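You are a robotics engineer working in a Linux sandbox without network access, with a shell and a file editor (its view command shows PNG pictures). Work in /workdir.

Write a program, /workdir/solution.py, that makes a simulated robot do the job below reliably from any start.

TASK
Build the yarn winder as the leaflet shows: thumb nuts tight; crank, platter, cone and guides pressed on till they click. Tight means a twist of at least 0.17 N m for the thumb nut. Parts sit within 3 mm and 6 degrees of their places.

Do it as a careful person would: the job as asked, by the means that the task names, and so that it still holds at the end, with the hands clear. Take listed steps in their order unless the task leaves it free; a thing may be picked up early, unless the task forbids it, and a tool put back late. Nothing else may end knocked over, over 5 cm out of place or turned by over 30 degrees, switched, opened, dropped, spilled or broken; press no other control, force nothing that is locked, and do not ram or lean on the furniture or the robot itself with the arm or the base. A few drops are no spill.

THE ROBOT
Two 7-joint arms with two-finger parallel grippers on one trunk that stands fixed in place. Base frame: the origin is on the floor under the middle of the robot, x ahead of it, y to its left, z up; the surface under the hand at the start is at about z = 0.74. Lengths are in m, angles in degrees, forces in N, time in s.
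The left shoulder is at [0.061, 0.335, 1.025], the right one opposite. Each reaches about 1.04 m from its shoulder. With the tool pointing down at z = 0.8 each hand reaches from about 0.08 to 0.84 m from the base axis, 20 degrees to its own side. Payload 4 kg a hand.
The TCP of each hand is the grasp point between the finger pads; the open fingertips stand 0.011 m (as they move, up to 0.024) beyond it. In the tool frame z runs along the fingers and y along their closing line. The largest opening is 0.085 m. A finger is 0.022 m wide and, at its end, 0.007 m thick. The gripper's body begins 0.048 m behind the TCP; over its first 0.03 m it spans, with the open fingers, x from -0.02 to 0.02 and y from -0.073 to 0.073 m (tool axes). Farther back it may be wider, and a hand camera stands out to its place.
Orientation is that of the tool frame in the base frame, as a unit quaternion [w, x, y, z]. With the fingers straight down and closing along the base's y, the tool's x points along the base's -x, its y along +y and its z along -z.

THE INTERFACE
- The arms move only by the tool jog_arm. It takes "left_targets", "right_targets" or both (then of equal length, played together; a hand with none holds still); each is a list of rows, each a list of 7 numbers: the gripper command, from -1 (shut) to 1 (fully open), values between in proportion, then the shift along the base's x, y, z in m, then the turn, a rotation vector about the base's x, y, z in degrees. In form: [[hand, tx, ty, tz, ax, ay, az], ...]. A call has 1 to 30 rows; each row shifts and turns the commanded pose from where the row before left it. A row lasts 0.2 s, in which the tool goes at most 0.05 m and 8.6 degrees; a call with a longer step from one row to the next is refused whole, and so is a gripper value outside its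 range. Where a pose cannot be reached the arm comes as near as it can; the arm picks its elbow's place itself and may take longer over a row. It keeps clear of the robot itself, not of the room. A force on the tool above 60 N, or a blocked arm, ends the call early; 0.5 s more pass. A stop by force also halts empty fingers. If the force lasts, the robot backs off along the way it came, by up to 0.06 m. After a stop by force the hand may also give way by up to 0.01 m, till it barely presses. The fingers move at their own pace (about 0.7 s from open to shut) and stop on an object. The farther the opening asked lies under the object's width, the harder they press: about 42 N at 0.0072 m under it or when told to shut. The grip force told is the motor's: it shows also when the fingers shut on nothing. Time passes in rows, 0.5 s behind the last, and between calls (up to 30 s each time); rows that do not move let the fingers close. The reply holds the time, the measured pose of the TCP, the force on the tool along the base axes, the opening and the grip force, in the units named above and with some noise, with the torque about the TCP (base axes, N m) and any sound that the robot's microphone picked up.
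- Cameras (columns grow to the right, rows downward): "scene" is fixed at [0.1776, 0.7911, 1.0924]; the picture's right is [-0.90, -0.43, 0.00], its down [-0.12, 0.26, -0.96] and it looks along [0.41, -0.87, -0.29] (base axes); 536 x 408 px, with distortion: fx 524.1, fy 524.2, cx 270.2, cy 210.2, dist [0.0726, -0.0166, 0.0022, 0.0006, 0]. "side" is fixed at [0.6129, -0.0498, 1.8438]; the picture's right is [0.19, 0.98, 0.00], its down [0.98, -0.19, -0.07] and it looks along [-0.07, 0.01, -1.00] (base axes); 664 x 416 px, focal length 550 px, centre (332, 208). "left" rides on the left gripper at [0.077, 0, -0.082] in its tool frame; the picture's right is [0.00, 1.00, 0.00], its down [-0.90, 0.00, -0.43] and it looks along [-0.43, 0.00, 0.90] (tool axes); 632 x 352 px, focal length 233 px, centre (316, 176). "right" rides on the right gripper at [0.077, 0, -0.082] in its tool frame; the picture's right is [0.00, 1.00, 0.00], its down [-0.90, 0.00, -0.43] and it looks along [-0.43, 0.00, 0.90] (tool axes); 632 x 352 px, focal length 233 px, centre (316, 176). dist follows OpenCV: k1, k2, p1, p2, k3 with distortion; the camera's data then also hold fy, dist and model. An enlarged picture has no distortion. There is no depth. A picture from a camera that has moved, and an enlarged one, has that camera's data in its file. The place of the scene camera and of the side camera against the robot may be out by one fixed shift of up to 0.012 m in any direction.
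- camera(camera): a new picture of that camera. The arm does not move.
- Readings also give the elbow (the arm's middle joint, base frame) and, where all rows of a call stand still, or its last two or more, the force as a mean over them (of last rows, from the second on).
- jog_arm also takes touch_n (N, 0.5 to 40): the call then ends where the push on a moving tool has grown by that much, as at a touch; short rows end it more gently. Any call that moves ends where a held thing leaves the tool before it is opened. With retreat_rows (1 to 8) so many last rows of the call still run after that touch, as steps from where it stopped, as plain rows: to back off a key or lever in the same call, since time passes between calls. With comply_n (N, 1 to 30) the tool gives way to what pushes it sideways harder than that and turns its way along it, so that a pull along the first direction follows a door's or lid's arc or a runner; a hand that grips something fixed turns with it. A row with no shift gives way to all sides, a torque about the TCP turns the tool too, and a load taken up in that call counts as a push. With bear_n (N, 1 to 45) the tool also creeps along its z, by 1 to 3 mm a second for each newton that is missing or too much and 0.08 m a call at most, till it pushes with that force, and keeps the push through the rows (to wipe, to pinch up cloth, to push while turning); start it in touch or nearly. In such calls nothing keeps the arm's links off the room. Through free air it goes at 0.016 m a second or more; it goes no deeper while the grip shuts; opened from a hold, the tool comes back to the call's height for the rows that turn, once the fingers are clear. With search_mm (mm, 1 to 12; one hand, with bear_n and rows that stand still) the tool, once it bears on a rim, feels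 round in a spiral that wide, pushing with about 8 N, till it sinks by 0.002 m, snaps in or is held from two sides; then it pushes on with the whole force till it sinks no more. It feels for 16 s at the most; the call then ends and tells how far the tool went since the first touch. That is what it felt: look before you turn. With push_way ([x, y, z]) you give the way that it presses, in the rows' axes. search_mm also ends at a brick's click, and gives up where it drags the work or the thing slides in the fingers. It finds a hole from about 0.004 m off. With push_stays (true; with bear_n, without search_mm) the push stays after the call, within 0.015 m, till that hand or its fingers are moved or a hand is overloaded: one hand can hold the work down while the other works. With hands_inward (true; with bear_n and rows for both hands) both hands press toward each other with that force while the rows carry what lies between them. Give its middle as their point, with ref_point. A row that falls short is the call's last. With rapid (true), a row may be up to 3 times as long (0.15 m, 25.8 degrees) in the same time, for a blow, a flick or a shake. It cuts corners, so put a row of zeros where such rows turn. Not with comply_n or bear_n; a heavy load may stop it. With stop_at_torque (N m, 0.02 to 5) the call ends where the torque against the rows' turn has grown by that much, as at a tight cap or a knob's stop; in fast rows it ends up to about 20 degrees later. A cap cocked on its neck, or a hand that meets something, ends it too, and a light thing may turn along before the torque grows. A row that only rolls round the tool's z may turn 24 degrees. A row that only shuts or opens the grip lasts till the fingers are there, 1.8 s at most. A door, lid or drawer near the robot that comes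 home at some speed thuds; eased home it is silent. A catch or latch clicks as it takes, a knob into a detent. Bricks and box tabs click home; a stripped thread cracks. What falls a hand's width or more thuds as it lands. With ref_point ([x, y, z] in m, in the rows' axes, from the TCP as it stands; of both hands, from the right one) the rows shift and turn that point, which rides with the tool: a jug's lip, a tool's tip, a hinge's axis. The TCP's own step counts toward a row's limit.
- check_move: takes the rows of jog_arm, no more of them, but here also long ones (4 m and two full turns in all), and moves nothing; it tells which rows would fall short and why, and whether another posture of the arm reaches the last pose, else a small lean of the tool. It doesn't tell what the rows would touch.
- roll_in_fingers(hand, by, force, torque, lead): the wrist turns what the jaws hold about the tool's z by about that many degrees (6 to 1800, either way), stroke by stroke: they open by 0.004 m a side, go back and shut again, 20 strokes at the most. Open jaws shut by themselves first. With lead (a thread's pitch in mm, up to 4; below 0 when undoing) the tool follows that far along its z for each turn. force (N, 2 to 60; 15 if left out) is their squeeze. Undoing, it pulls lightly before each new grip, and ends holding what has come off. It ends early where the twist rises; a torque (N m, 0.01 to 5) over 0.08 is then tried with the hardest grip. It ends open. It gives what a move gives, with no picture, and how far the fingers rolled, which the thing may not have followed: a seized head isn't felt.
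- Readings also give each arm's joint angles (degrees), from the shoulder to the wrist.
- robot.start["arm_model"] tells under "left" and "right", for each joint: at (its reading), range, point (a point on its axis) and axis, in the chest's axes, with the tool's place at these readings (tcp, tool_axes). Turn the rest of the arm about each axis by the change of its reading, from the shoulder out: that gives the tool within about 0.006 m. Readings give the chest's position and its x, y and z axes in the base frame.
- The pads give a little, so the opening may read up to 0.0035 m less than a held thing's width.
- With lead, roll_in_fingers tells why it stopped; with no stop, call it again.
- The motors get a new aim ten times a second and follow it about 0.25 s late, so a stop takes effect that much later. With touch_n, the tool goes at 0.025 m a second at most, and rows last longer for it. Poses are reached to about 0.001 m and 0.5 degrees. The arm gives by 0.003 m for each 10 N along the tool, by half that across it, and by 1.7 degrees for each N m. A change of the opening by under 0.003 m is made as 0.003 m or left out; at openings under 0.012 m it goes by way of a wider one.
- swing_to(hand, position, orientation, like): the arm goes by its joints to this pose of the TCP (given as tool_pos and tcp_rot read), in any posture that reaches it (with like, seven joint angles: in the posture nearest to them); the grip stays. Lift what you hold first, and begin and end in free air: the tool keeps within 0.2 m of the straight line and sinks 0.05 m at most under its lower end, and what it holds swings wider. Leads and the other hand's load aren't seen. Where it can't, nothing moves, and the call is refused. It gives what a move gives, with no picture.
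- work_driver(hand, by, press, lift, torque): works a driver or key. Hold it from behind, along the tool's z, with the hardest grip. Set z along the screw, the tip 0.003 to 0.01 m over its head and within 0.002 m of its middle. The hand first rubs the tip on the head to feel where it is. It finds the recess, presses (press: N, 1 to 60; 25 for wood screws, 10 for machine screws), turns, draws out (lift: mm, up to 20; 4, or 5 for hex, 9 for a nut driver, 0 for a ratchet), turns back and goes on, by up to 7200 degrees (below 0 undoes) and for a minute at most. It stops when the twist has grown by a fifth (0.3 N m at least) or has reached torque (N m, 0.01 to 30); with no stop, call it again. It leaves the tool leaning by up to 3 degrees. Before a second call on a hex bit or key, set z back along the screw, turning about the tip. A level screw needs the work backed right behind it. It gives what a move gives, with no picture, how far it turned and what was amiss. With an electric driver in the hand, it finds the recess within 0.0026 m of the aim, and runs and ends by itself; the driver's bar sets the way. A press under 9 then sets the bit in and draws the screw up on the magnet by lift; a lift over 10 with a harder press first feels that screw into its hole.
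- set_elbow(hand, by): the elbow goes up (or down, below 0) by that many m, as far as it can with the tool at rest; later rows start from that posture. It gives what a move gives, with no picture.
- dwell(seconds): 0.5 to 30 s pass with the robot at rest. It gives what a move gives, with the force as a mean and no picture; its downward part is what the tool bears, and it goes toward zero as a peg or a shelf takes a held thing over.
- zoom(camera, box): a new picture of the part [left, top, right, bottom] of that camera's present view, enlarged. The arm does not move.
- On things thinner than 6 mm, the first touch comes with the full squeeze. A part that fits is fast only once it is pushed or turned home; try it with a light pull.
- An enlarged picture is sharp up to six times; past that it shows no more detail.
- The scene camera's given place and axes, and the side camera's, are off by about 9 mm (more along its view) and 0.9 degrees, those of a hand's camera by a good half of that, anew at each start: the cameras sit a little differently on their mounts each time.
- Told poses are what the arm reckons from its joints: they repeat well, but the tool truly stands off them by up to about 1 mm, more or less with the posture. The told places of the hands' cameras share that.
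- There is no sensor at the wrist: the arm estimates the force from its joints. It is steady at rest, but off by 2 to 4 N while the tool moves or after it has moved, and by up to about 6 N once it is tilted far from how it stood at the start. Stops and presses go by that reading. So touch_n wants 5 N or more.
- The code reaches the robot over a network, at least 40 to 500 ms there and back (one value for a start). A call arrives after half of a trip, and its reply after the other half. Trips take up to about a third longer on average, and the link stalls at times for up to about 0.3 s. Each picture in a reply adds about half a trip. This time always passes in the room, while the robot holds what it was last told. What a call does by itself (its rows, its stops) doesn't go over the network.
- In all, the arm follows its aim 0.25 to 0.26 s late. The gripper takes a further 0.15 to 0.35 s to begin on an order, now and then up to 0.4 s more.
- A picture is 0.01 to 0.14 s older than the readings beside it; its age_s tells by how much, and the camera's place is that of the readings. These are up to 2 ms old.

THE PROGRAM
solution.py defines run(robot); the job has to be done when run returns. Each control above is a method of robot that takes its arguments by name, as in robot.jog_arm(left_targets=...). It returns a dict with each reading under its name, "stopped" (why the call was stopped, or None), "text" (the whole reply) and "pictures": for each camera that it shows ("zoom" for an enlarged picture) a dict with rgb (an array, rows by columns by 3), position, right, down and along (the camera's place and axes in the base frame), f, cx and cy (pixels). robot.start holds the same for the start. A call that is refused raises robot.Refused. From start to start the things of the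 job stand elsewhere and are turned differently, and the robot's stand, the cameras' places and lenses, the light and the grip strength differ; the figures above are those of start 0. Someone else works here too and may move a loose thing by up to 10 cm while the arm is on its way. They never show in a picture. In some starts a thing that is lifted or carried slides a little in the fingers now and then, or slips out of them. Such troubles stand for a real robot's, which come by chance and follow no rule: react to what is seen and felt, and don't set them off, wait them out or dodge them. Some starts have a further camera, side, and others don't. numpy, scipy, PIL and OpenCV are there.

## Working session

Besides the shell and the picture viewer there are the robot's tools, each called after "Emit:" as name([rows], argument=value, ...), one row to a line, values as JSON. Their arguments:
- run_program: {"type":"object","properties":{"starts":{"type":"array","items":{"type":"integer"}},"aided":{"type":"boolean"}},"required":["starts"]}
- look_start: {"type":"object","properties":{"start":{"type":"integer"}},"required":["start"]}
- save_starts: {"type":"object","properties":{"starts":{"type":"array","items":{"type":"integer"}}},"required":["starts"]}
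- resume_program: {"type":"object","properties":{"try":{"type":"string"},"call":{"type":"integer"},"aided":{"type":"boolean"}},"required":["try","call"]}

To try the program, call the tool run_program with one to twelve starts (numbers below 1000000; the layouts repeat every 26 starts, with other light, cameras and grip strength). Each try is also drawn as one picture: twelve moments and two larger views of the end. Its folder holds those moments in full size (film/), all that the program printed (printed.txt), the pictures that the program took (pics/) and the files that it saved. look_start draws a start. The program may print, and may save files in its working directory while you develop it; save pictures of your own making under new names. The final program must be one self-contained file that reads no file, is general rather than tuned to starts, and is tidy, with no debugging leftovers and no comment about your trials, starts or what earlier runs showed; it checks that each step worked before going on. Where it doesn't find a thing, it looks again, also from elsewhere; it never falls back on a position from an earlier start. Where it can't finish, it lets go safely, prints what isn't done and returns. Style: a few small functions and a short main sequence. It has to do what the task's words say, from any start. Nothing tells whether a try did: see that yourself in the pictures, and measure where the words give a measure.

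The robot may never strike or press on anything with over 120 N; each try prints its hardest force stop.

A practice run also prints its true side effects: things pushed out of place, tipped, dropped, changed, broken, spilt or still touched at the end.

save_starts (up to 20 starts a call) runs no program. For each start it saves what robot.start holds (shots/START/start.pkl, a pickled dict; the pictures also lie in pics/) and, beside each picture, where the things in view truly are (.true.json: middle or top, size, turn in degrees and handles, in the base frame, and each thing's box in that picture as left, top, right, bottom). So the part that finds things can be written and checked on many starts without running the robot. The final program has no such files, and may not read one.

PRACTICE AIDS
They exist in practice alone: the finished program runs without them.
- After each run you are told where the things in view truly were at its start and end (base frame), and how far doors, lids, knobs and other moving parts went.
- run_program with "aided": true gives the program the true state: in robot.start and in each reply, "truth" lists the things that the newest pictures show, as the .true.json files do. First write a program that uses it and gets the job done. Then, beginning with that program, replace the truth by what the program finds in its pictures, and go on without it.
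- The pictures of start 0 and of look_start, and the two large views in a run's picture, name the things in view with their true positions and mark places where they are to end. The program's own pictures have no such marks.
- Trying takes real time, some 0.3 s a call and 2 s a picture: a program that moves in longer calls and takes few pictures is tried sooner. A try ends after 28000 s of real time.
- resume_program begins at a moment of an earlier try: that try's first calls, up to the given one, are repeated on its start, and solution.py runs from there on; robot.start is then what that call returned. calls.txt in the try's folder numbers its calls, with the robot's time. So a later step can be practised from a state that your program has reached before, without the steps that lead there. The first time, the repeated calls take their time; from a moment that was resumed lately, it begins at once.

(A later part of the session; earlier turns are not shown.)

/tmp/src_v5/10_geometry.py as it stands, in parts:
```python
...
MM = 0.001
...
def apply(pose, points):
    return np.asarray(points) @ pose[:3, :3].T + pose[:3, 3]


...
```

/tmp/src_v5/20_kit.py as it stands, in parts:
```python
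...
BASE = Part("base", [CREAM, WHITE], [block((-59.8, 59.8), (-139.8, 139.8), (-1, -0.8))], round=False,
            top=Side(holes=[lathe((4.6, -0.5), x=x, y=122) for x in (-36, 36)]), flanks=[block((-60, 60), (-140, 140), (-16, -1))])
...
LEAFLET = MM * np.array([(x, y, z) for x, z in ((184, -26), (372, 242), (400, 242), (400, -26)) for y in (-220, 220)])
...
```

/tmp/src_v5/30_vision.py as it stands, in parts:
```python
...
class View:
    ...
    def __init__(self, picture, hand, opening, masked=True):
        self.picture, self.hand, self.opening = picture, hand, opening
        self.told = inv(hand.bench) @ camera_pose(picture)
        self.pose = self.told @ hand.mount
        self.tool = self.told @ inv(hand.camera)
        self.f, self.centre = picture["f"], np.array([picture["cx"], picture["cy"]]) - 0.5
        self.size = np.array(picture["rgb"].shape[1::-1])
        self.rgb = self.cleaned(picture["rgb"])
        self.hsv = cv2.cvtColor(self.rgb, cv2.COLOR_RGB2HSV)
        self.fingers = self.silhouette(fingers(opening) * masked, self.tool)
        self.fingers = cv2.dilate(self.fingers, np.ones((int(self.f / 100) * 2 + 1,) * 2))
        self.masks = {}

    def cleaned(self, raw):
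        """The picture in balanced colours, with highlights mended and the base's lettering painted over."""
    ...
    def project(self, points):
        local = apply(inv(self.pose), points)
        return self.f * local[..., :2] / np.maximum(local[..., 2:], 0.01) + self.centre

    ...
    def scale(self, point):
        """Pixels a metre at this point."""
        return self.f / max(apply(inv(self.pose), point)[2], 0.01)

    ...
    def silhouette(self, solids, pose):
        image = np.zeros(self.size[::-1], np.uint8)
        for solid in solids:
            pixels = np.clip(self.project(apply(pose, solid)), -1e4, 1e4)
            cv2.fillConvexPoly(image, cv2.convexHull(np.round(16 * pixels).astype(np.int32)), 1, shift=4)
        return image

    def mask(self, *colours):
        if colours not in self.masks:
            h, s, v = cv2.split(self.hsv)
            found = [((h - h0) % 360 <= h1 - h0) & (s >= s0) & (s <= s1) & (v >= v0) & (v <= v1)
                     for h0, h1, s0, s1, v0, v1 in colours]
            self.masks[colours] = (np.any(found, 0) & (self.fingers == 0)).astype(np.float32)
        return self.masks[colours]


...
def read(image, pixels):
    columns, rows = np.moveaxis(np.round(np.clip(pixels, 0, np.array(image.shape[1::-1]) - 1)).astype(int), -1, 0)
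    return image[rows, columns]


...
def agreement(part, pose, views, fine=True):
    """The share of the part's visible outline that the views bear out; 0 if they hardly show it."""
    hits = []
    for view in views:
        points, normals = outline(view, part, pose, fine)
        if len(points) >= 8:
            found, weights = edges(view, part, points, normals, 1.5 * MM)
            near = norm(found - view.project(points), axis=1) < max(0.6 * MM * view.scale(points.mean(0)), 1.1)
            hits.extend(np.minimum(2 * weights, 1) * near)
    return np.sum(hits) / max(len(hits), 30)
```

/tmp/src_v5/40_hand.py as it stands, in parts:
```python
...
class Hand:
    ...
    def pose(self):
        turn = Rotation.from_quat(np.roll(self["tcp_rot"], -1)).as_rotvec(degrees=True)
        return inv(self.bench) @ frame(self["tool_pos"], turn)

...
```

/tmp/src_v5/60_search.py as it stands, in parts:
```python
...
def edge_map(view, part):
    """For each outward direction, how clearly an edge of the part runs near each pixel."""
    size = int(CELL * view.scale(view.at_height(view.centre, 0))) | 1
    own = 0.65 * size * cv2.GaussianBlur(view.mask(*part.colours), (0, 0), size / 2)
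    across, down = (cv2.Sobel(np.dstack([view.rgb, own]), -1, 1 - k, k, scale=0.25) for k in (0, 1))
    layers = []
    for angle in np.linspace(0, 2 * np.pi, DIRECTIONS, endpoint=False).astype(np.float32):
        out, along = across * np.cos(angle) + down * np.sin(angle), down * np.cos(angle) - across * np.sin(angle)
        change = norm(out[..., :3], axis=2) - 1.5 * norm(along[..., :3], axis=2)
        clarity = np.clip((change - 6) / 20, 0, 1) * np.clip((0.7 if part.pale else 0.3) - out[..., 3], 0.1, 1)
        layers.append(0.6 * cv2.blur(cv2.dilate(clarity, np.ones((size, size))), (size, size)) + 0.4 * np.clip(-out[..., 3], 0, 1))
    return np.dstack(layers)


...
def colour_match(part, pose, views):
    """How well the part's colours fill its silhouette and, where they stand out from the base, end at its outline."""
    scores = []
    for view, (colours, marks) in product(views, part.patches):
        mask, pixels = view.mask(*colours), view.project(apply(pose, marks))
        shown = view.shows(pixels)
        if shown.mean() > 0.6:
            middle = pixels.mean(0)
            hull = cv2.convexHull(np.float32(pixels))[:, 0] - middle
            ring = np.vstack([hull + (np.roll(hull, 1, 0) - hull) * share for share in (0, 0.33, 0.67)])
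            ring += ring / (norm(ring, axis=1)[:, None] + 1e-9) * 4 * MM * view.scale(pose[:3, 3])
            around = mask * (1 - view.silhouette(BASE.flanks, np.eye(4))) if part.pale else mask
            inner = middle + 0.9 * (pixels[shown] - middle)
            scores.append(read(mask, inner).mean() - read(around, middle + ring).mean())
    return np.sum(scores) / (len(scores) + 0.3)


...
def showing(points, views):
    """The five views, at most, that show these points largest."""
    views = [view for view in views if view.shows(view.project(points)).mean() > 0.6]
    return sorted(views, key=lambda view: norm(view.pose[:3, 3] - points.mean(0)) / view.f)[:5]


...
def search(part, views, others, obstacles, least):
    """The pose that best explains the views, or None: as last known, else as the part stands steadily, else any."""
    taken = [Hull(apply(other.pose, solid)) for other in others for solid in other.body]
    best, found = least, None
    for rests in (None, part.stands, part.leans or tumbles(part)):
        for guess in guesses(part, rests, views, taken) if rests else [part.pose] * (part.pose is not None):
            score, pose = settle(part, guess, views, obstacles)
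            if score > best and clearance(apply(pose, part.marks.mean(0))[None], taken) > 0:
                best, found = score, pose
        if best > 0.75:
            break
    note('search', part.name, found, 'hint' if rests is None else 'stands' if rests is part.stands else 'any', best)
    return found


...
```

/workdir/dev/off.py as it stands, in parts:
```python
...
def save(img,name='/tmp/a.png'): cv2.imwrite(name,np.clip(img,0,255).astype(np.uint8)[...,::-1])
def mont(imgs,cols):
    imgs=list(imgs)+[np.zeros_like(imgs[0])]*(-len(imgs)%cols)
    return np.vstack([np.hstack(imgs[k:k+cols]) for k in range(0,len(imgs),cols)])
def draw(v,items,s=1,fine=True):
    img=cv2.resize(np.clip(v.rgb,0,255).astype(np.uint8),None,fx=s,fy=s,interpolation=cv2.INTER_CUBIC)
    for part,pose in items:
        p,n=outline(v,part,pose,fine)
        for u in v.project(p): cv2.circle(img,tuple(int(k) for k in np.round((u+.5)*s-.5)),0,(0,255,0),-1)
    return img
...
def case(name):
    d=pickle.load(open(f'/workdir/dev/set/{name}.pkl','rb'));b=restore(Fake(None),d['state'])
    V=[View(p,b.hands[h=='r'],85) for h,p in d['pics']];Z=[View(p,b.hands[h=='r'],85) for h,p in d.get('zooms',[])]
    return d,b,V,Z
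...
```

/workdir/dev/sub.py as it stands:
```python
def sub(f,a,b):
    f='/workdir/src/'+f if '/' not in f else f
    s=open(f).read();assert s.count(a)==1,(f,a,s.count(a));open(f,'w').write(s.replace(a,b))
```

```bash
cd /workdir; cat dev/harness.py dev/e4.py dev/e6.py dev/mk.py dev/final.py dev/off.py dev/mkset.py dev/tset.py dev/tclose.py dev/show.py dev/lastz.py dev/sub.py
```

```text
# ================= development harness (not part of the final program)
import pickle, time, base64, traceback
KNOWN = ("time", "left_", "right_", "chest", "left joints", "right joints")
class Logged:
    def __init__(s, robot, n=0):
        s.robot, s.start, s.Refused, s.n, s.b = robot, robot.start, robot.Refused, n, None
        s.f = open('log.txt', 'w'); s.pics = {}; s.truth = None
    def log(s, *a):
        print(*a, file=s.f, flush=True)
    def __getattr__(s, name):
        def call(**k):
            s.n += 1
            hn = k.get('hand') or k.get('camera') or ('left' if 'left_targets' in k else 'right' if 'right_targets' in k else None)
            hn = hn or (s.b.working.name if s.b and s.b.working else 'left')
            desc = {a: (np.round(v, 2).tolist() if isinstance(v, (list, float)) else v) for a, v in k.items() if 'targets' not in a and a not in ('hand', 'camera', 'position', 'orientation', 'like')}
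            rows = k.get(hn + '_targets')
            if rows: t = np.sum(rows, 0); desc['rows'] = f'{len(rows)} g{rows[-1][0]:.2f} {np.round(t[1:4]*1e3,1).tolist()} {np.round(t[4:],1).tolist()}'
            try: r = getattr(s.robot, name)(**k)
            except s.Refused as e:
                s.n -= 1
                s.log('   #', name, hn, desc, 'REFUSED', e, np.round(k.get('like', 0), 1).tolist(), [h['joint angles'] for h in s.b.hands]); raise
            s.truth = r.get('truth', s.truth)
            if name in ('camera', 'zoom'):
                s.pics[s.n] = list(r['pictures'].values())[0]; s.log(s.n, name, hn[0]); return r
            h = [h for h in s.b.hands if h.name == hn][0]
            p = inv(h.bench) @ frame(r[hn + '_tool_pos'], Rotation.from_quat(np.roll(r[hn + '_tcp_rot'], -1)).as_rotvec(degrees=True))
            extra = [l for l in r['text'].split('\n') if not l.startswith(KNOWN) and l.strip()]
            keys = {a: v for a, v in r.items() if not a.startswith(KNOWN + ('stopped',)) and a not in ('text', 'pictures', 'stopped', 'truth')}
            s.log(s.n, f"{r['time']:.0f}s", name, hn[0], ' '.join(f'{a}={v}' for a, v in desc.items()), '->', np.round(p[:3, 3] * 1e3, 1).tolist(), f't{tilt(p@DOWN):.1f} h{heading(p[:,1]):.1f}',
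                  'F', np.round(r[hn + '_ft_force'], 1).tolist(), 'T', np.round(r[hn + '_torque'], 2).tolist(), f"o{r[hn+'_opening']*1e3:.1f} g{r[hn+'_gripper_force']:.0f}", ' | '.join(extra).replace('the force on the tool changed by as much as was asked; the commanded pose now lies on the row\'s line, as far along as the tool got', 'TOUCH'), (list(keys) or '') if VERBOSE else '')
            return r
        return call
VERBOSE = True
def fmt(p):
    return 'None' if p is None else f"{np.round(p[:3,3]*1e3,1).tolist()} z{np.round(np.degrees(np.arcsin(np.clip(p[:2,2],-1,1))),1).tolist()} t{tilt(p):.1f} h{heading(p[:,0]):.1f}"
def state(b):
    H = [dict({k: v for k, v in h.__dict__.items() if k not in ('robot', 'wide', 'load', 'hold', 'reading')}, reading={k: v for k, v in h.reading.items() if k not in ('pictures', 'text', 'truth', 'arm_model')},
              wide=dict(h.wide, rgb=h.wide['rgb'].shape), load=h.load and b.parts.index(h.load), hold=h.hold and dict(h.hold.__dict__)) for h in b.hands]
    return dict(H=H, V=b.surveys, L=(b.leaflet.low + b.leaflet.high)[1] / 2, P=[(p.pose, p.done, p.fast) for p in b.parts], W=b.hands.index(b.working), n=getattr(b.hands[0].robot, 'n', 0))
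def restore(robot, S):
    b = Bench.__new__(Bench); b.parts = kit(); b.hands = []; b.surveys = S.get('V', 1); b.leaflet = Hull(LEAFLET + (0, S.get('L', 0), 0))
    for p, (pose, done, fast) in zip(b.parts, S['P']):
        p.pose, p.done, p.fast = pose, done, fast is True
    for d in S['H']:
        h = Hand.__new__(Hand); h.clicked = False; h.__dict__.update(d); h.robot = robot
        h.wide = dict(d['wide'], rgb=np.zeros(d['wide']['rgb'], np.uint8)); h.load = None if d['load'] is None else b.parts[d['load']]; h.hold = d['hold'] and Hold(**d['hold'])
        b.hands.append(h)
    b.working = b.hands[S['W'] or 0]
    return b
STATES = {}
def checkpoint(b, name):
    R = b.hands[0].robot
    STATES[name] = pickle.loads(pickle.dumps(state(b))); R.log('== checkpoint', name, R.n)
    pickle.dump(STATES, open('states.pkl', 'wb'))
EMBED = None
LOG = None
def note(*a):
    if LOG: LOG.log('   #', *[fmt(x) if isinstance(x, np.ndarray) and x.shape == (4, 4) else np.round(x, 2) if isinstance(x, (float, np.ndarray, np.floating)) else x for x in a])
def harness(robot, body):
    global LOG
    S = EMBED and pickle.loads(base64.b64decode(EMBED))
    LOG = R = Logged(robot, S['n'] if S else 0)
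    R.b = b = restore(R, S) if S else Bench(R)
    try: body(b)
    except Exception as e:
        R.log(traceback.format_exc()); print('FAILED', repr(e))
    finally:
        checkpoint(b, 'end')
        pickle.dump(R.pics, open('pics.pkl', 'wb'))
def traced(b, stop_on_failure=True):
    """the job of run(), with checkpoints"""
    tries=[0]
    def step(b,part):
        if tries[0]: checkpoint(b,f'setback {part.name} {tries[0]}')
        tries[0]+=1
        try: install(b,part)
        except Setback as s: note('SETBACK',s);raise Setback(str(s).replace('was stopped: stopped','')[:48]) from None
    if not EMBED:
        persist(b,get_bearings);checkpoint(b,'surveyed')
    for part in b.parts:
        if part.done: continue
        tries[0]=0
        try: persist(b,step,part)
        except Failure as f:
            print('NOT DONE',part.name,f);note('FAILURE',f);break
        checkpoint(b,'placed '+part.name)
    else: print('ALL DONE')
    persist(b,withdraw)
def run(robot): harness(robot,traced)
import zlib
def dropping(b):
    R=b.hands[0].robot
    rng=np.random.default_rng(zlib.crc32(R.start['pictures']['left']['rgb'].tobytes()) if not EMBED else 1)
    dropped=set();armed=[None]
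    plain_travel=Bench.travel;plain_swing=Hand.swing
    def travel(s,hand,goal):
        armed[0]=goal if hand.load and hand.load.name not in dropped and hand.load.name in DROP else None
        return plain_travel(s,hand,goal)
    def swing(s,start,end):
        if armed[0] is not None and s.load and (norm((s.pose_at(end)-armed[0])[:2,3])<0.05 or rng.random()<0.3):
            armed[0]=None;dropped.add(s.load.name)
            u=rng.choice([rng.uniform(0.2,1),rng.uniform(0.85,1)])
            mid=start+(end-start)*max(u-0.12,0.02)
            plain_swing(s,start,mid)
            s.grip=1.0
            s.jog(s.pose_at(start+(end-start)*min(u+0.15,1)),stride=0.02,pause=4)
            s.grip=-1.0;s.jog(pause=2)
            note('DROPPED',s.load.name,u)
            raise Setback('dropped '+s.load.name)
        plain_swing(s,start,end)
    Bench.travel=travel;Hand.swing=swing
    traced(b)
DROP=['gear plate','right thumb nut','crank','platter','far yarn guide']
def run(robot): harness(robot,dropping)
"""mk.py experiment.py [run_dir checkpoint]: build solution.py with the harness"""
import sys,glob,pickle,base64,py_compile
s=''.join(open(f).read() for f in sorted(glob.glob('/workdir/src/*.py')))+open('/workdir/dev/harness.py').read()
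if len(sys.argv)>2:
    S=pickle.load(open(f'/workdir/runs/{sys.argv[2]}/states.pkl','rb'))[sys.argv[3]]
    s+=f'EMBED={base64.b64encode(pickle.dumps(S))!r}\n';print('resume at call',S['n'])
s+=open(sys.argv[1]).read()
open('/workdir/solution.py','w').write(s);py_compile.compile('/workdir/solution.py',doraise=True)
"""build the final solution.py: the sources without their note() lines"""
import glob,re,py_compile
s=''.join(open(f).read() for f in sorted(glob.glob('/workdir/src/*.py')))
s=''.join(l for l in s.splitlines(True) if not re.match(r'\s*note\(',l))
s=re.sub(r'\n*(# -{20,})',r'\n\n\n\1',s)
assert 'note(' not in s
open('/workdir/solution.py','w').write(s);py_compile.compile('/workdir/solution.py',doraise=True);print(len(s.splitlines()),'lines')
"""offline helpers"""
import sys,pickle,time,json,glob,os
sys.path.insert(0,'/workdir')
src=''.join(open(f).read() for f in sorted(glob.glob('/workdir/src/*.py')))
exec(compile(src,'src','exec'),globals())
np.set_printoptions(precision=4,suppress=True,linewidth=160)
class Fake:
    def __init__(s,start): s.start=start
def load(run,i):
    d=pickle.load(open(f'/workdir/runs/{run}_start{i}/views.pkl','rb'))
    r=Fake(d['start']);return d,{n:Hand(r,n) for n in('left','right')}
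def truth(i):
    out={}
    for f in glob.glob(f'/workdir/shots/{i%26}/**/*.true.json',recursive=True):
        t=json.load(open(f));t=t if isinstance(t,list) else t.get('things',t)
        for o in t: out[(o['name'],tuple(o['centre']))]=o
    return list(out.values())
def tbase(i):
    c=[o for o in truth(i) if o['name']=='winder base'][0]['centre'];return frame((c[0],c[1],0.766))
def save(img,name='/tmp/a.png'): cv2.imwrite(name,np.clip(img,0,255).astype(np.uint8)[...,::-1])
def mont(imgs,cols):
    imgs=list(imgs)+[np.zeros_like(imgs[0])]*(-len(imgs)%cols)
    return np.vstack([np.hstack(imgs[k:k+cols]) for k in range(0,len(imgs),cols)])
def draw(v,items,s=1,fine=True):
    img=cv2.resize(np.clip(v.rgb,0,255).astype(np.uint8),None,fx=s,fy=s,interpolation=cv2.INTER_CUBIC)
    for part,pose in items:
        p,n=outline(v,part,pose,fine)
        for u in v.project(p): cv2.circle(img,tuple(int(k) for k in np.round((u+.5)*s-.5)),0,(0,255,0),-1)
    return img
def calibrated(run,i):
    d,H=load(run,i);V=[]
    for n,h in H.items():
        h.bench=nudged(tbase(i),(0.004,-0.004,0.002))
        V+=calibrate(h,[View(d[n+'cal'][k],h,85) for k in (1,2,3)]);V+=[View(p,h,85) for p in d[n+'sur']]
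    return H,V
def close(run,i):
    d=pickle.load(open(f'/workdir/runs/{run}_start{i}/views.pkl','rb'))
    H={n:Hand(Fake(d['start']),n) for n in('left','right')}
    for n,h in H.items(): h.bench,h.mount,h.gain=d['cal'][n]
    V={k:[View(p,H[n],85) for n,p in d[k]] for k in d if k in d['poses'] or k=='survey'}
    return d,H,V
exec(open('/workdir/dev/harness.py').read())
def logged(run):
    """states and pictures of a run; view(n) uses the calibration of the next checkpoint"""
    S=pickle.load(open(f'/workdir/runs/{run}/states.pkl','rb'));P=pickle.load(open(f'/workdir/runs/{run}/pics.pkl','rb'))
    L={int(l.split()[0]):l for l in open(f'/workdir/runs/{run}/log.txt') if l[0].isdigit()}
    def view(n):
        st=min([s for s in S.values() if s['n']>=n],key=lambda s:s['n']);b=restore(Fake(None),st)
        h=b.hands[L[n].split()[2]=='r'];m=n
        while ' g' not in L[m] or '->' not in L[m]: m-=1
        import re;o=float(re.search(r' o([\d.]+) g',L[m]).group(1))
        return View(P[n],h,o)
    return S,P,view
K={p.name:p for p in kit()}
def case(name):
    d=pickle.load(open(f'/workdir/dev/set/{name}.pkl','rb'));b=restore(Fake(None),d['state'])
    V=[View(p,b.hands[h=='r'],85) for h,p in d['pics']];Z=[View(p,b.hands[h=='r'],85) for h,p in d.get('zooms',[])]
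    return d,b,V,Z
def PZ(xyz,zx,zy,t):
    z=np.array([np.sin(np.radians(zx)),np.sin(np.radians(zy)),np.cos(np.radians(t))]);return frame(MM*np.array(xyz))@spin(heading(z))@pitch(t)
"""collect survey views after drops (and first surveys) into dev/set/*.pkl"""
exec(open('/workdir/dev/off.py').read())
import re
os.makedirs('/workdir/dev/set',exist_ok=True)
names=[p.name for p in kit()]
for run in sys.argv[1:]:
    S=pickle.load(open(f'runs/{run}/states.pkl','rb'));P=pickle.load(open(f'runs/{run}/pics.pkl','rb'))
    L=open(f'runs/{run}/log.txt').read().split('\n')
    def pics(lines,kind):
        return [(l.split()[2],P[int(l.split()[0])]) for l in lines if re.match(r'\d+ '+kind,l)]
    marks=[k for k,l in enumerate(L) if l.startswith('== checkpoint')]
    if 'surveyed' in S:
        ps=pics(L[:marks[0]],'camera')[-12:]
        pickle.dump(dict(state=S['surveyed'],pics=ps,part=None),open(f'dev/set/{run}_first.pkl','wb'))
    for a,b in zip(marks,marks[1:]):
        name=' '.join(L[a].split()[2:-1])
        if not name.startswith('setback'): continue
        part=' '.join(name.split()[1:-1]);i=names.index(part)
        prev=[l for l in L[:a] if 'SETBACK' in l][-1]
        if not('dropped' in prev or 'left the tool' in prev): continue
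        seg=L[a:b];ps=pics(seg,'camera')[:8]
        pl=[k for k,l in enumerate(seg) if '# plan' in l or 'SETBACK' in l]
        found=[l for l in seg[:pl[0] if pl else None] if re.search('# (search|hint) '+part,l)]
        z=pics(seg,'zoom')[:2]
        pickle.dump(dict(state=S[name],pics=ps,zooms=z,part=i,found=found[-1][5:] if found else None),open(f'dev/set/{run}_{part.replace(" ","-")}{name[-1]}.pkl','wb'))
exec(open('/workdir/dev/off.py').read())
import re
pat=sys.argv[1];out=[]
def note(*a):
    out.append(a)
for f in sorted(glob.glob('/workdir/dev/set/*.pkl')):
    n=os.path.basename(f)[:-4]
    if not re.search(pat,n) or 'first' in n: continue
    d,b,V,Z=case(n);part=b.parts[d['part']];part.pose=None;out.clear();t=time.time()
    p=search(part,V,b.others(part),b.obstacles(part),0.45)
    m=re.search(r'\[(.*?)\] z.* t([\d.]+)',d['found'] or '');old=np.array(eval(m.group(1))) if m else None
    same=p is not None and old is not None and norm(p[:3,3]*1e3-old)<5 and abs(tilt(p)-float(m.group(2)))<12
    print(n[4:],'same' if same else f'{fmt(p)} | old {old} {m and m.group(2)}',out[-1][-2],f'{out[-1][-1]:.2f}',out[-2][1:],f'{time.time()-t:.0f}s',flush=True)
    pickle.dump(p,open(f'/tmp/res_{n}.pkl','wb'))
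exec(open('/workdir/dev/off.py').read())
import re
out=[]
def note(*a): out.append(a)
for f in sorted(glob.glob('/workdir/dev/set/*.pkl')):
    n=os.path.basename(f)[:-4]
    if not re.search(sys.argv[1],n) or 'first' in n: continue
    d,b,V,Z=case(n);part=b.parts[d['part']];w=part.pose=pickle.load(open(f'/tmp/res_{n}.pkl','rb'))
    if w is None or len(Z)<2 or len(showing(apply(w,part.marks),Z))<2: continue
    if len(sys.argv)>2: w=part.pose=w@part.twin if part.twin is not None else nudged(w,(0.004,-0.004,0.003),(10,-10,10))
    t=time.time();p=search(part,Z,b.others(part),b.obstacles(part),0.55)
    w=pickle.load(open(f'/tmp/res_{n}.pkl','rb'))
    print(n[9:],'ok' if p is not None and apart(part,p,w)<0.004 else f'{fmt(p)} | wide {fmt(w)}',out[-1][-2],f'{out[-1][-1]:.2f}',f'{time.time()-t:.0f}s',flush=True)
"""show.py case[:x,y] ... : crops of the two best survey views with the found pose"""
exec(open('/workdir/dev/off.py').read())
ims=[]
for a in sys.argv[1:]:
    n,*at=a.split(':');n='019_start'+n if not n.startswith('0') else n
    d,b,V,Z=case(n);part=b.parts[d['part']];p=pickle.load(open(f'/tmp/res_{n}.pkl','rb'))
    c=np.array([*eval(at[0]),0])*MM if at else apply(p,part.middle) if p is not None else np.zeros(3)
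    for v in showing(c[None]+np.zeros((2,3)),V)[:2]:
        img=draw(v,[(part,p)] if p is not None else [],2);u=(v.project(c)*2).astype(int)
        img=np.pad(img,((200,200),(200,200),(0,0)));ims.append(img[u[1]:u[1]+400,u[0]:u[0]+400])
save(mont(ims,4))
"""lastz.py run:n ... : those pictures (n<0: the last zoom before the end)"""
import sys,pickle,cv2,numpy as np
ims=[]
for a in sys.argv[1:]:
    r,n=a.split(':');P=pickle.load(open(f'/workdir/runs/{r}/pics.pkl','rb'));ks=sorted(P)
    k=int(n) if int(n)>0 else ks[int(n)]
    im=cv2.resize(P[k]['rgb'],(480,267),interpolation=cv2.INTER_AREA);cv2.putText(im,f'{r[4:]}:{k}',(4,14),0,0.5,(255,255,0));ims.append(im)
ims+=[np.zeros_like(ims[0])]*(-len(ims)%3)
cv2.imwrite('/tmp/a.png',np.vstack([np.hstack(ims[k:k+3]) for k in range(0,len(ims),3)])[...,::-1])
def sub(f,a,b):
    f='/workdir/src/'+f if '/' not in f else f
    s=open(f).read();assert s.count(a)==1,(f,a,s.count(a));open(f,'w').write(s.replace(a,b))
```

```bash
cd /workdir; python3 dev/final.py; python3 dev/mkset.py 020_start3 020_start6 020_start13 020_start22 020_start23 020_start7 020_start14 020_start25; ls dev/set | tr '\n' ' '; echo; for s in 3 6 13; do echo == $s; awk '/DROPPED far/{f=1} f&&/# (search far|shove|SETBACK|plan)|checkpoint/' runs/020_start$s/log.txt | head -14 | cut -c1-170; done
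```

```text
1526 lines
015_start0_first.pkl 015_start10_first.pkl 015_start1_first.pkl 015_start2_first.pkl 015_start2_small-gear0.pkl 015_start2_small-gear1.pkl 015_start4_first.pkl 015_start4_idler-gear0.pkl 015_start5_first.pkl 015_start5_idler-gear0.pkl 015_start5_idler-gear2.pkl 018_start0_first.pkl 018_start1_first.pkl 018_start2_first.pkl 018_start2_idler-gear1.pkl 018_start4_first.pkl 019_start16_crank1.pkl 019_start16_far-yarn-guide1.pkl 019_start16_first.pkl 019_start16_gear-plate1.pkl 019_start16_idler-gear1.pkl 019_start16_large-gear1.pkl 019_start16_left-thumb-nut1.pkl 019_start16_platter1.pkl 019_start16_right-thumb-nut1.pkl 019_start16_small-gear1.pkl 019_start16_winding-cone1.pkl 019_start17_crank1.pkl 019_start17_far-yarn-guide1.pkl 019_start17_first.pkl 019_start17_gear-plate1.pkl 019_start17_idler-gear1.pkl 019_start17_large-gear1.pkl 019_start17_left-thumb-nut1.pkl 019_start17_platter1.pkl 019_start17_right-thumb-nut1.pkl 019_start17_small-gear1.pkl 019_start17_winding-cone1.pkl 019_start18_crank1.pkl 019_start18_crank2.pkl 019_start18_far-yarn-guide1.pkl 019_start18_first.pkl 019_start18_gear-plate1.pkl 019_start18_idler-gear1.pkl 019_start18_large-gear1.pkl 019_start18_left-thumb-nut1.pkl 019_start18_platter1.pkl 019_start18_right-thumb-nut1.pkl 019_start18_small-gear1.pkl 019_start18_winding-cone1.pkl 019_start19_crank1.pkl 019_start19_far-yarn-guide1.pkl 019_start19_first.pkl 019_start19_gear-plate1.pkl 019_start19_idler-gear1.pkl 019_start19_large-gear1.pkl 019_start19_left-thumb-nut1.pkl 019_start19_left-thumb-nut2.pkl 019_start19_platter1.pkl 019_start19_right-thumb-nut1.pkl 019_start19_small-gear1.pkl 019_start19_winding-cone1.pkl 019_start20_crank1.pkl 019_start20_far-yarn-guide1.pkl 019_start20_first.pkl 019_start20_gear-plate1.pkl 019_start20_idler-gear2.pkl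 019_start20_large-gear1.pkl 019_start20_left-thumb-nut2.pkl 019_start20_platter1.pkl 019_start20_right-thumb-nut1.pkl 019_start20_right-thumb-nut3.pkl 019_start20_right-thumb-nut4.pkl 019_start20_small-gear1.pkl 019_start20_winding-cone1.pkl 019_start21_crank1.pkl 019_start21_far-yarn-guide1.pkl 019_start21_first.pkl 019_start21_gear-plate1.pkl 019_start21_idler-gear1.pkl 019_start21_large-gear1.pkl 019_start21_left-thumb-nut1.pkl 019_start21_left-thumb-nut3.pkl 019_start21_platter1.pkl 019_start21_right-thumb-nut1.pkl 019_start21_right-thumb-nut2.pkl 019_start21_small-gear1.pkl 019_start21_winding-cone1.pkl 020_start13_crank1.pkl 020_start13_far-yarn-guide1.pkl 020_start13_first.pkl 020_start13_gear-plate1.pkl 020_start13_platter1.pkl 020_start13_right-thumb-nut1.pkl 020_start14_crank1.pkl 020_start14_far-yarn-guide1.pkl 020_start14_first.pkl 020_start14_gear-plate1.pkl 020_start14_platter1.pkl 020_start14_right-thumb-nut1.pkl 020_start14_right-thumb-nut2.pkl 020_start22_first.pkl 020_start22_gear-plate1.pkl 020_start22_right-thumb-nut1.pkl 020_start22_right-thumb-nut2.pkl 020_start22_right-thumb-nut3.pkl 020_start23_crank1.pkl 020_start23_far-yarn-guide1.pkl 020_start23_far-yarn-guide4.pkl 020_start23_first.pkl 020_start23_gear-plate1.pkl 020_start23_left-thumb-nut1.pkl 020_start23_platter1.pkl 020_start23_right-thumb-nut1.pkl 020_start25_crank1.pkl 020_start25_far-yarn-guide1.pkl 020_start25_first.pkl 020_start25_gear-plate1.pkl 020_start25_platter1.pkl 020_start25_right-thumb-nut1.pkl 020_start3_crank1.pkl 020_start3_far-yarn-guide1.pkl 020_start3_first.pkl 020_start3_gear-plate1.pkl 020_start3_platter1.pkl 020_start3_right-thumb-nut1.pkl 020_start6_crank1.pkl 020_start6_far-yarn-guide1.pkl 020_start6_first.pkl 020_start6_gear-plate1.pkl 020_start6_platter2.pkl 020_start6_right-thumb-nut1.pkl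 020_start7_crank1.pkl 020_start7_far-yarn-guide1.pkl 020_start7_first.pkl 020_start7_gear-plate1.pkl 020_start7_platter1.pkl 020_start7_right-thumb-nut1.pkl 
== 3
   # SETBACK dropped far yarn guide
== checkpoint setback far yarn guide 1 633
   # search far yarn guide [17.6, -117.0, 38.9] z[-1.8, 79.7] t100.1 h-142.2 any 0.65
   # search far yarn guide None any 0.5
   # search far yarn guide [-13.5, -132.5, 16.0] z[-0.9, 71.9] t71.9 h96.8 any 0.58
   # search far yarn guide [-13.9, -111.3, 68.4] z[-1.1, 60.4] t119.6 h-173.6 any 0.63
   # SETBACK the far yarn guide can be neither taken nor pushed free
== checkpoint setback far yarn guide 2 701
   # search far yarn guide [-15.5, -19.3, 22.2] z[0.6, -65.0] t65.0 h-83.4 any 0.51
   # shove far yarn guide right [-31.0, -78.2, 52.9] z[24.0, -0.0] t156.0 h47.6 [-0.08  0.08  0.  ]
   # search far yarn guide [95.7, -374.2, -16.7] z[-0.3, -0.3] t0.5 h-7.1 stands 0.87
   # search far yarn guide [15.4, -115.8, 58.8] z[0.3, 74.6] t105.4 h-74.7 any 0.54
   # plan far yarn guide stopover left 16 [0.0, 21.6, 92.4] z[-0.0, -80.0] t80.0 h90.0 3.96
   # SETBACK the far yarn guide is not where it should be
== 6
   # SETBACK dropped far yarn guide
== checkpoint setback far yarn guide 1 692
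   # search far yarn guide [14.8, -20.1, 15.6] z[-0.3, -86.6] t86.6 h-32.0 any 0.67
   # search far yarn guide None any 0.5
   # search far yarn guide [-17.8, -14.7, 41.1] z[2.7, -74.8] t105.0 h75.2 any 0.57
   # search far yarn guide [-15.1, -127.1, 31.0] z[0.3, 84.2] t84.2 h-177.7 any 0.54
   # plan far yarn guide direct right 16 [0.0, 18.7, 103.1] z[-0.0, -70.0] t110.0 h-90.0 1.4
   # SETBACK the far yarn guide is not where it should be
== checkpoint setback far yarn guide 2 764
   # search far yarn guide None any 0.5
   # search far yarn guide [16.8, -117.0, 33.8] z[-2.8, 80.5] t99.0 h-17.7 any 0.67
   # search far yarn guide [16.3, -20.3, 34.5] z[-0.2, -86.6] t93.4 h12.6 any 0.53
   # SETBACK the far yarn guide can be neither taken nor pushed free
== checkpoint setback far yarn guide 3 807
== 13
   # SETBACK dropped far yarn guide
== checkpoint setback far yarn guide 1 657
   # search far yarn guide [16.0, -20.8, 32.7] z[-0.9, -83.1] t96.9 h123.1 any 0.66
   # search far yarn guide None any 0.5
   # search far yarn guide [-16.2, -126.3, 32.9] z[1.3, 84.2] t95.7 h-60.8 any 0.61
   # search far yarn guide None any 0.5
   # search far yarn guide [17.6, -129.0, 38.9] z[-3.2, 79.9] t99.5 h-59.2 any 0.63
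   # search far yarn guide None any 0.5
   # search far yarn guide [15.2, -125.6, 25.4] z[1.1, 70.6] t70.6 h74.3 any 0.68
   # search far yarn guide [15.7, -127.8, 29.3] z[-0.0, 86.0] t86.0 h1.4 any 0.55
   # plan far yarn guide direct right 16 [-0.0, -19.9, 100.2] z[0.0, 90.0] t90.0 h90.0 2.49
   # SETBACK the far yarn guide needs another hold
== checkpoint setback far yarn guide 2 796
   # search far yarn guide None any 0.5
```

```bash
cd /workdir; cat > /tmp/v1.py <<'E'
exec(open('/workdir/dev/off.py').read())
ims=[]
for n,at in (('020_start3_far-yarn-guide1',(45,139,30)),('020_start6_far-yarn-guide1',(139,201,-10)),('020_start13_far-yarn-guide1',(142,202,-10))):
    d,b,V,Z=case(n);c=np.array(at)*MM
    vs=showing(c[None]+np.zeros((2,3)),V)
    print(n,len(V),len(vs))
    for v in (vs+vs)[:4]:
        img=draw(v,[],2);u=(v.project(c)*2).astype(int)
        img=np.pad(img,((180,180),(180,180),(0,0)));ims.append(img[u[1]:u[1]+360,u[0]:u[0]+360])
save(mont(ims,4))
E
python3 /tmp/v1.py
```

```text
020_start3_far-yarn-guide1 8 5
020_start6_far-yarn-guide1 8 5
020_start13_far-yarn-guide1 8 5
```

View /tmp/a.png

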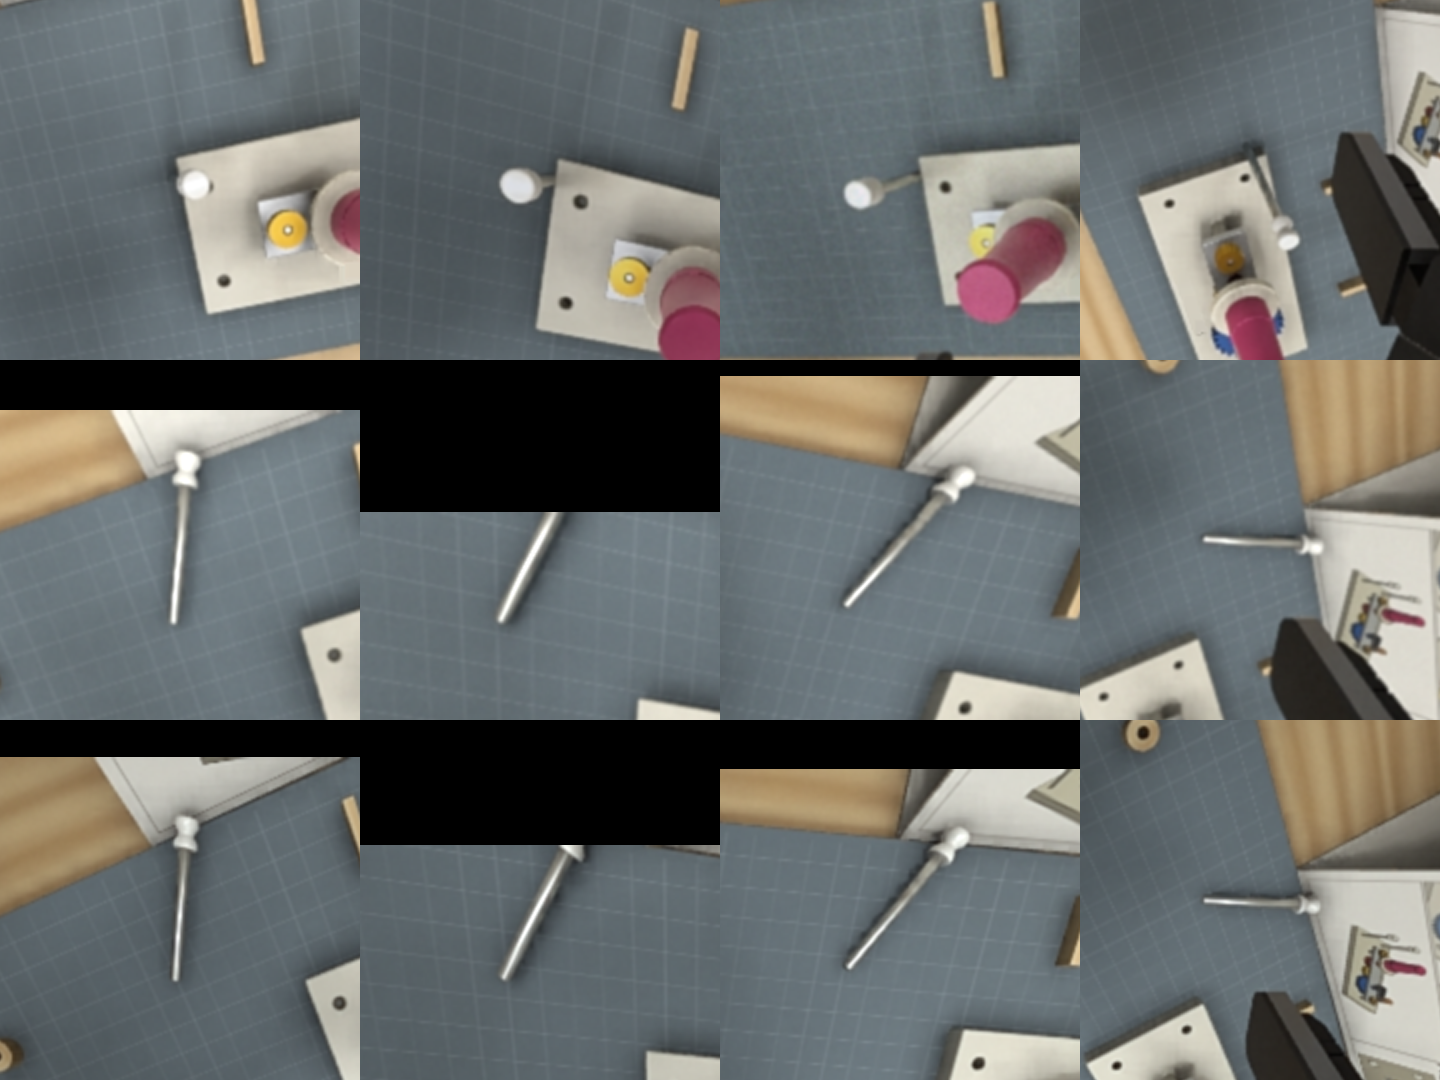

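```bash
cd /workdir; cp -r src /tmp/src_v5b; cat > /tmp/p1.py <<'E'
exec(open('/workdir/dev/sub.py').read())
sub('30_vision.py','''        self.masks = {}

''','''        self.masks, self.explained = {}, np.zeros_like(self.fingers)

''')
sub('30_vision.py','''    def mask(self, *colours):''','''    def explain(self, parts):
        """Mark the edges of these parts, so that they don't count for another one."""
        self.explained[:] = 0
        for part in parts:
            for solid in part.body + part.detail * (not part.teeth):
                hull = cv2.convexHull(np.round(16 * np.clip(self.project(apply(part.pose, solid)), -1e4, 1e4)).astype(np.int32))
                cv2.polylines(self.explained, [hull], True, 1, max(int(2 * MM * self.scale(part.pose[:3, 3])), 2), shift=4)

    def mask(self, *colours):''')
sub('30_vision.py','''            hits.extend(np.minimum(2 * weights, 1) * near)''','''            hits.extend((np.minimum(2 * weights, 1) * near)[~near | (read(view.explained, found) == 0)])''')
sub('60_search.py','''    best, found = least, None
    for rests''','''    best, found = least, None
    for view in views:
        view.explain(others)
    for rests''')
sub('60_search.py','''np.clip((0.7 if part.pale else 0.3) - out[..., 3], 0.1, 1)
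''','''np.clip((0.7 if part.pale else 0.3) - out[..., 3], 0.1, 1) * (1 - view.explained)
''')
sub('60_search.py','''view.silhouette(BASE.flanks, np.eye(4))) if part.pale''','''view.silhouette(BASE.flanks + [LEAFLET * (1, 1.4, 1)], np.eye(4))) if part.pale''')
E
python3 /tmp/p1.py; export OMP_NUM_THREADS=1; (python3 dev/tset.py '020_start(3|6|13)_far' > /tmp/o1.txt 2>&1 &) ; timeout 560 python3 dev/tset.py '019_start(19|16|17)_far'; cat /tmp/o1.txt
```

```text
start16_far-yarn-guide1 [244.1, -203.3, 73.9] z[-26.1, -1.4] t153.9 h77.6 | old [ 101.9 -374.5  -17.9] 0.0 any 0.82 (32168, 25) 91s
start17_far-yarn-guide1 [71.7, 206.4, -14.4] z[-16.3, -68.0] t75.6 h-102.9 | old None None stands 0.80 (31276, 33) 13s
start19_far-yarn-guide1 [146.9, 224.7, -11.9] z[28.5, -61.5] t89.1 h27.3 | old [  93.5 -375.9  -18. ] 0.0 stands 0.79 (19572, 19) 8s
start13_far-yarn-guide1 [183.0, -108.2, 8.2] z[6.4, -73.8] t104.8 h93.9 | old [  15.7 -127.8   29.3] 86.0 any 0.75 (17980, 19) 62s
```

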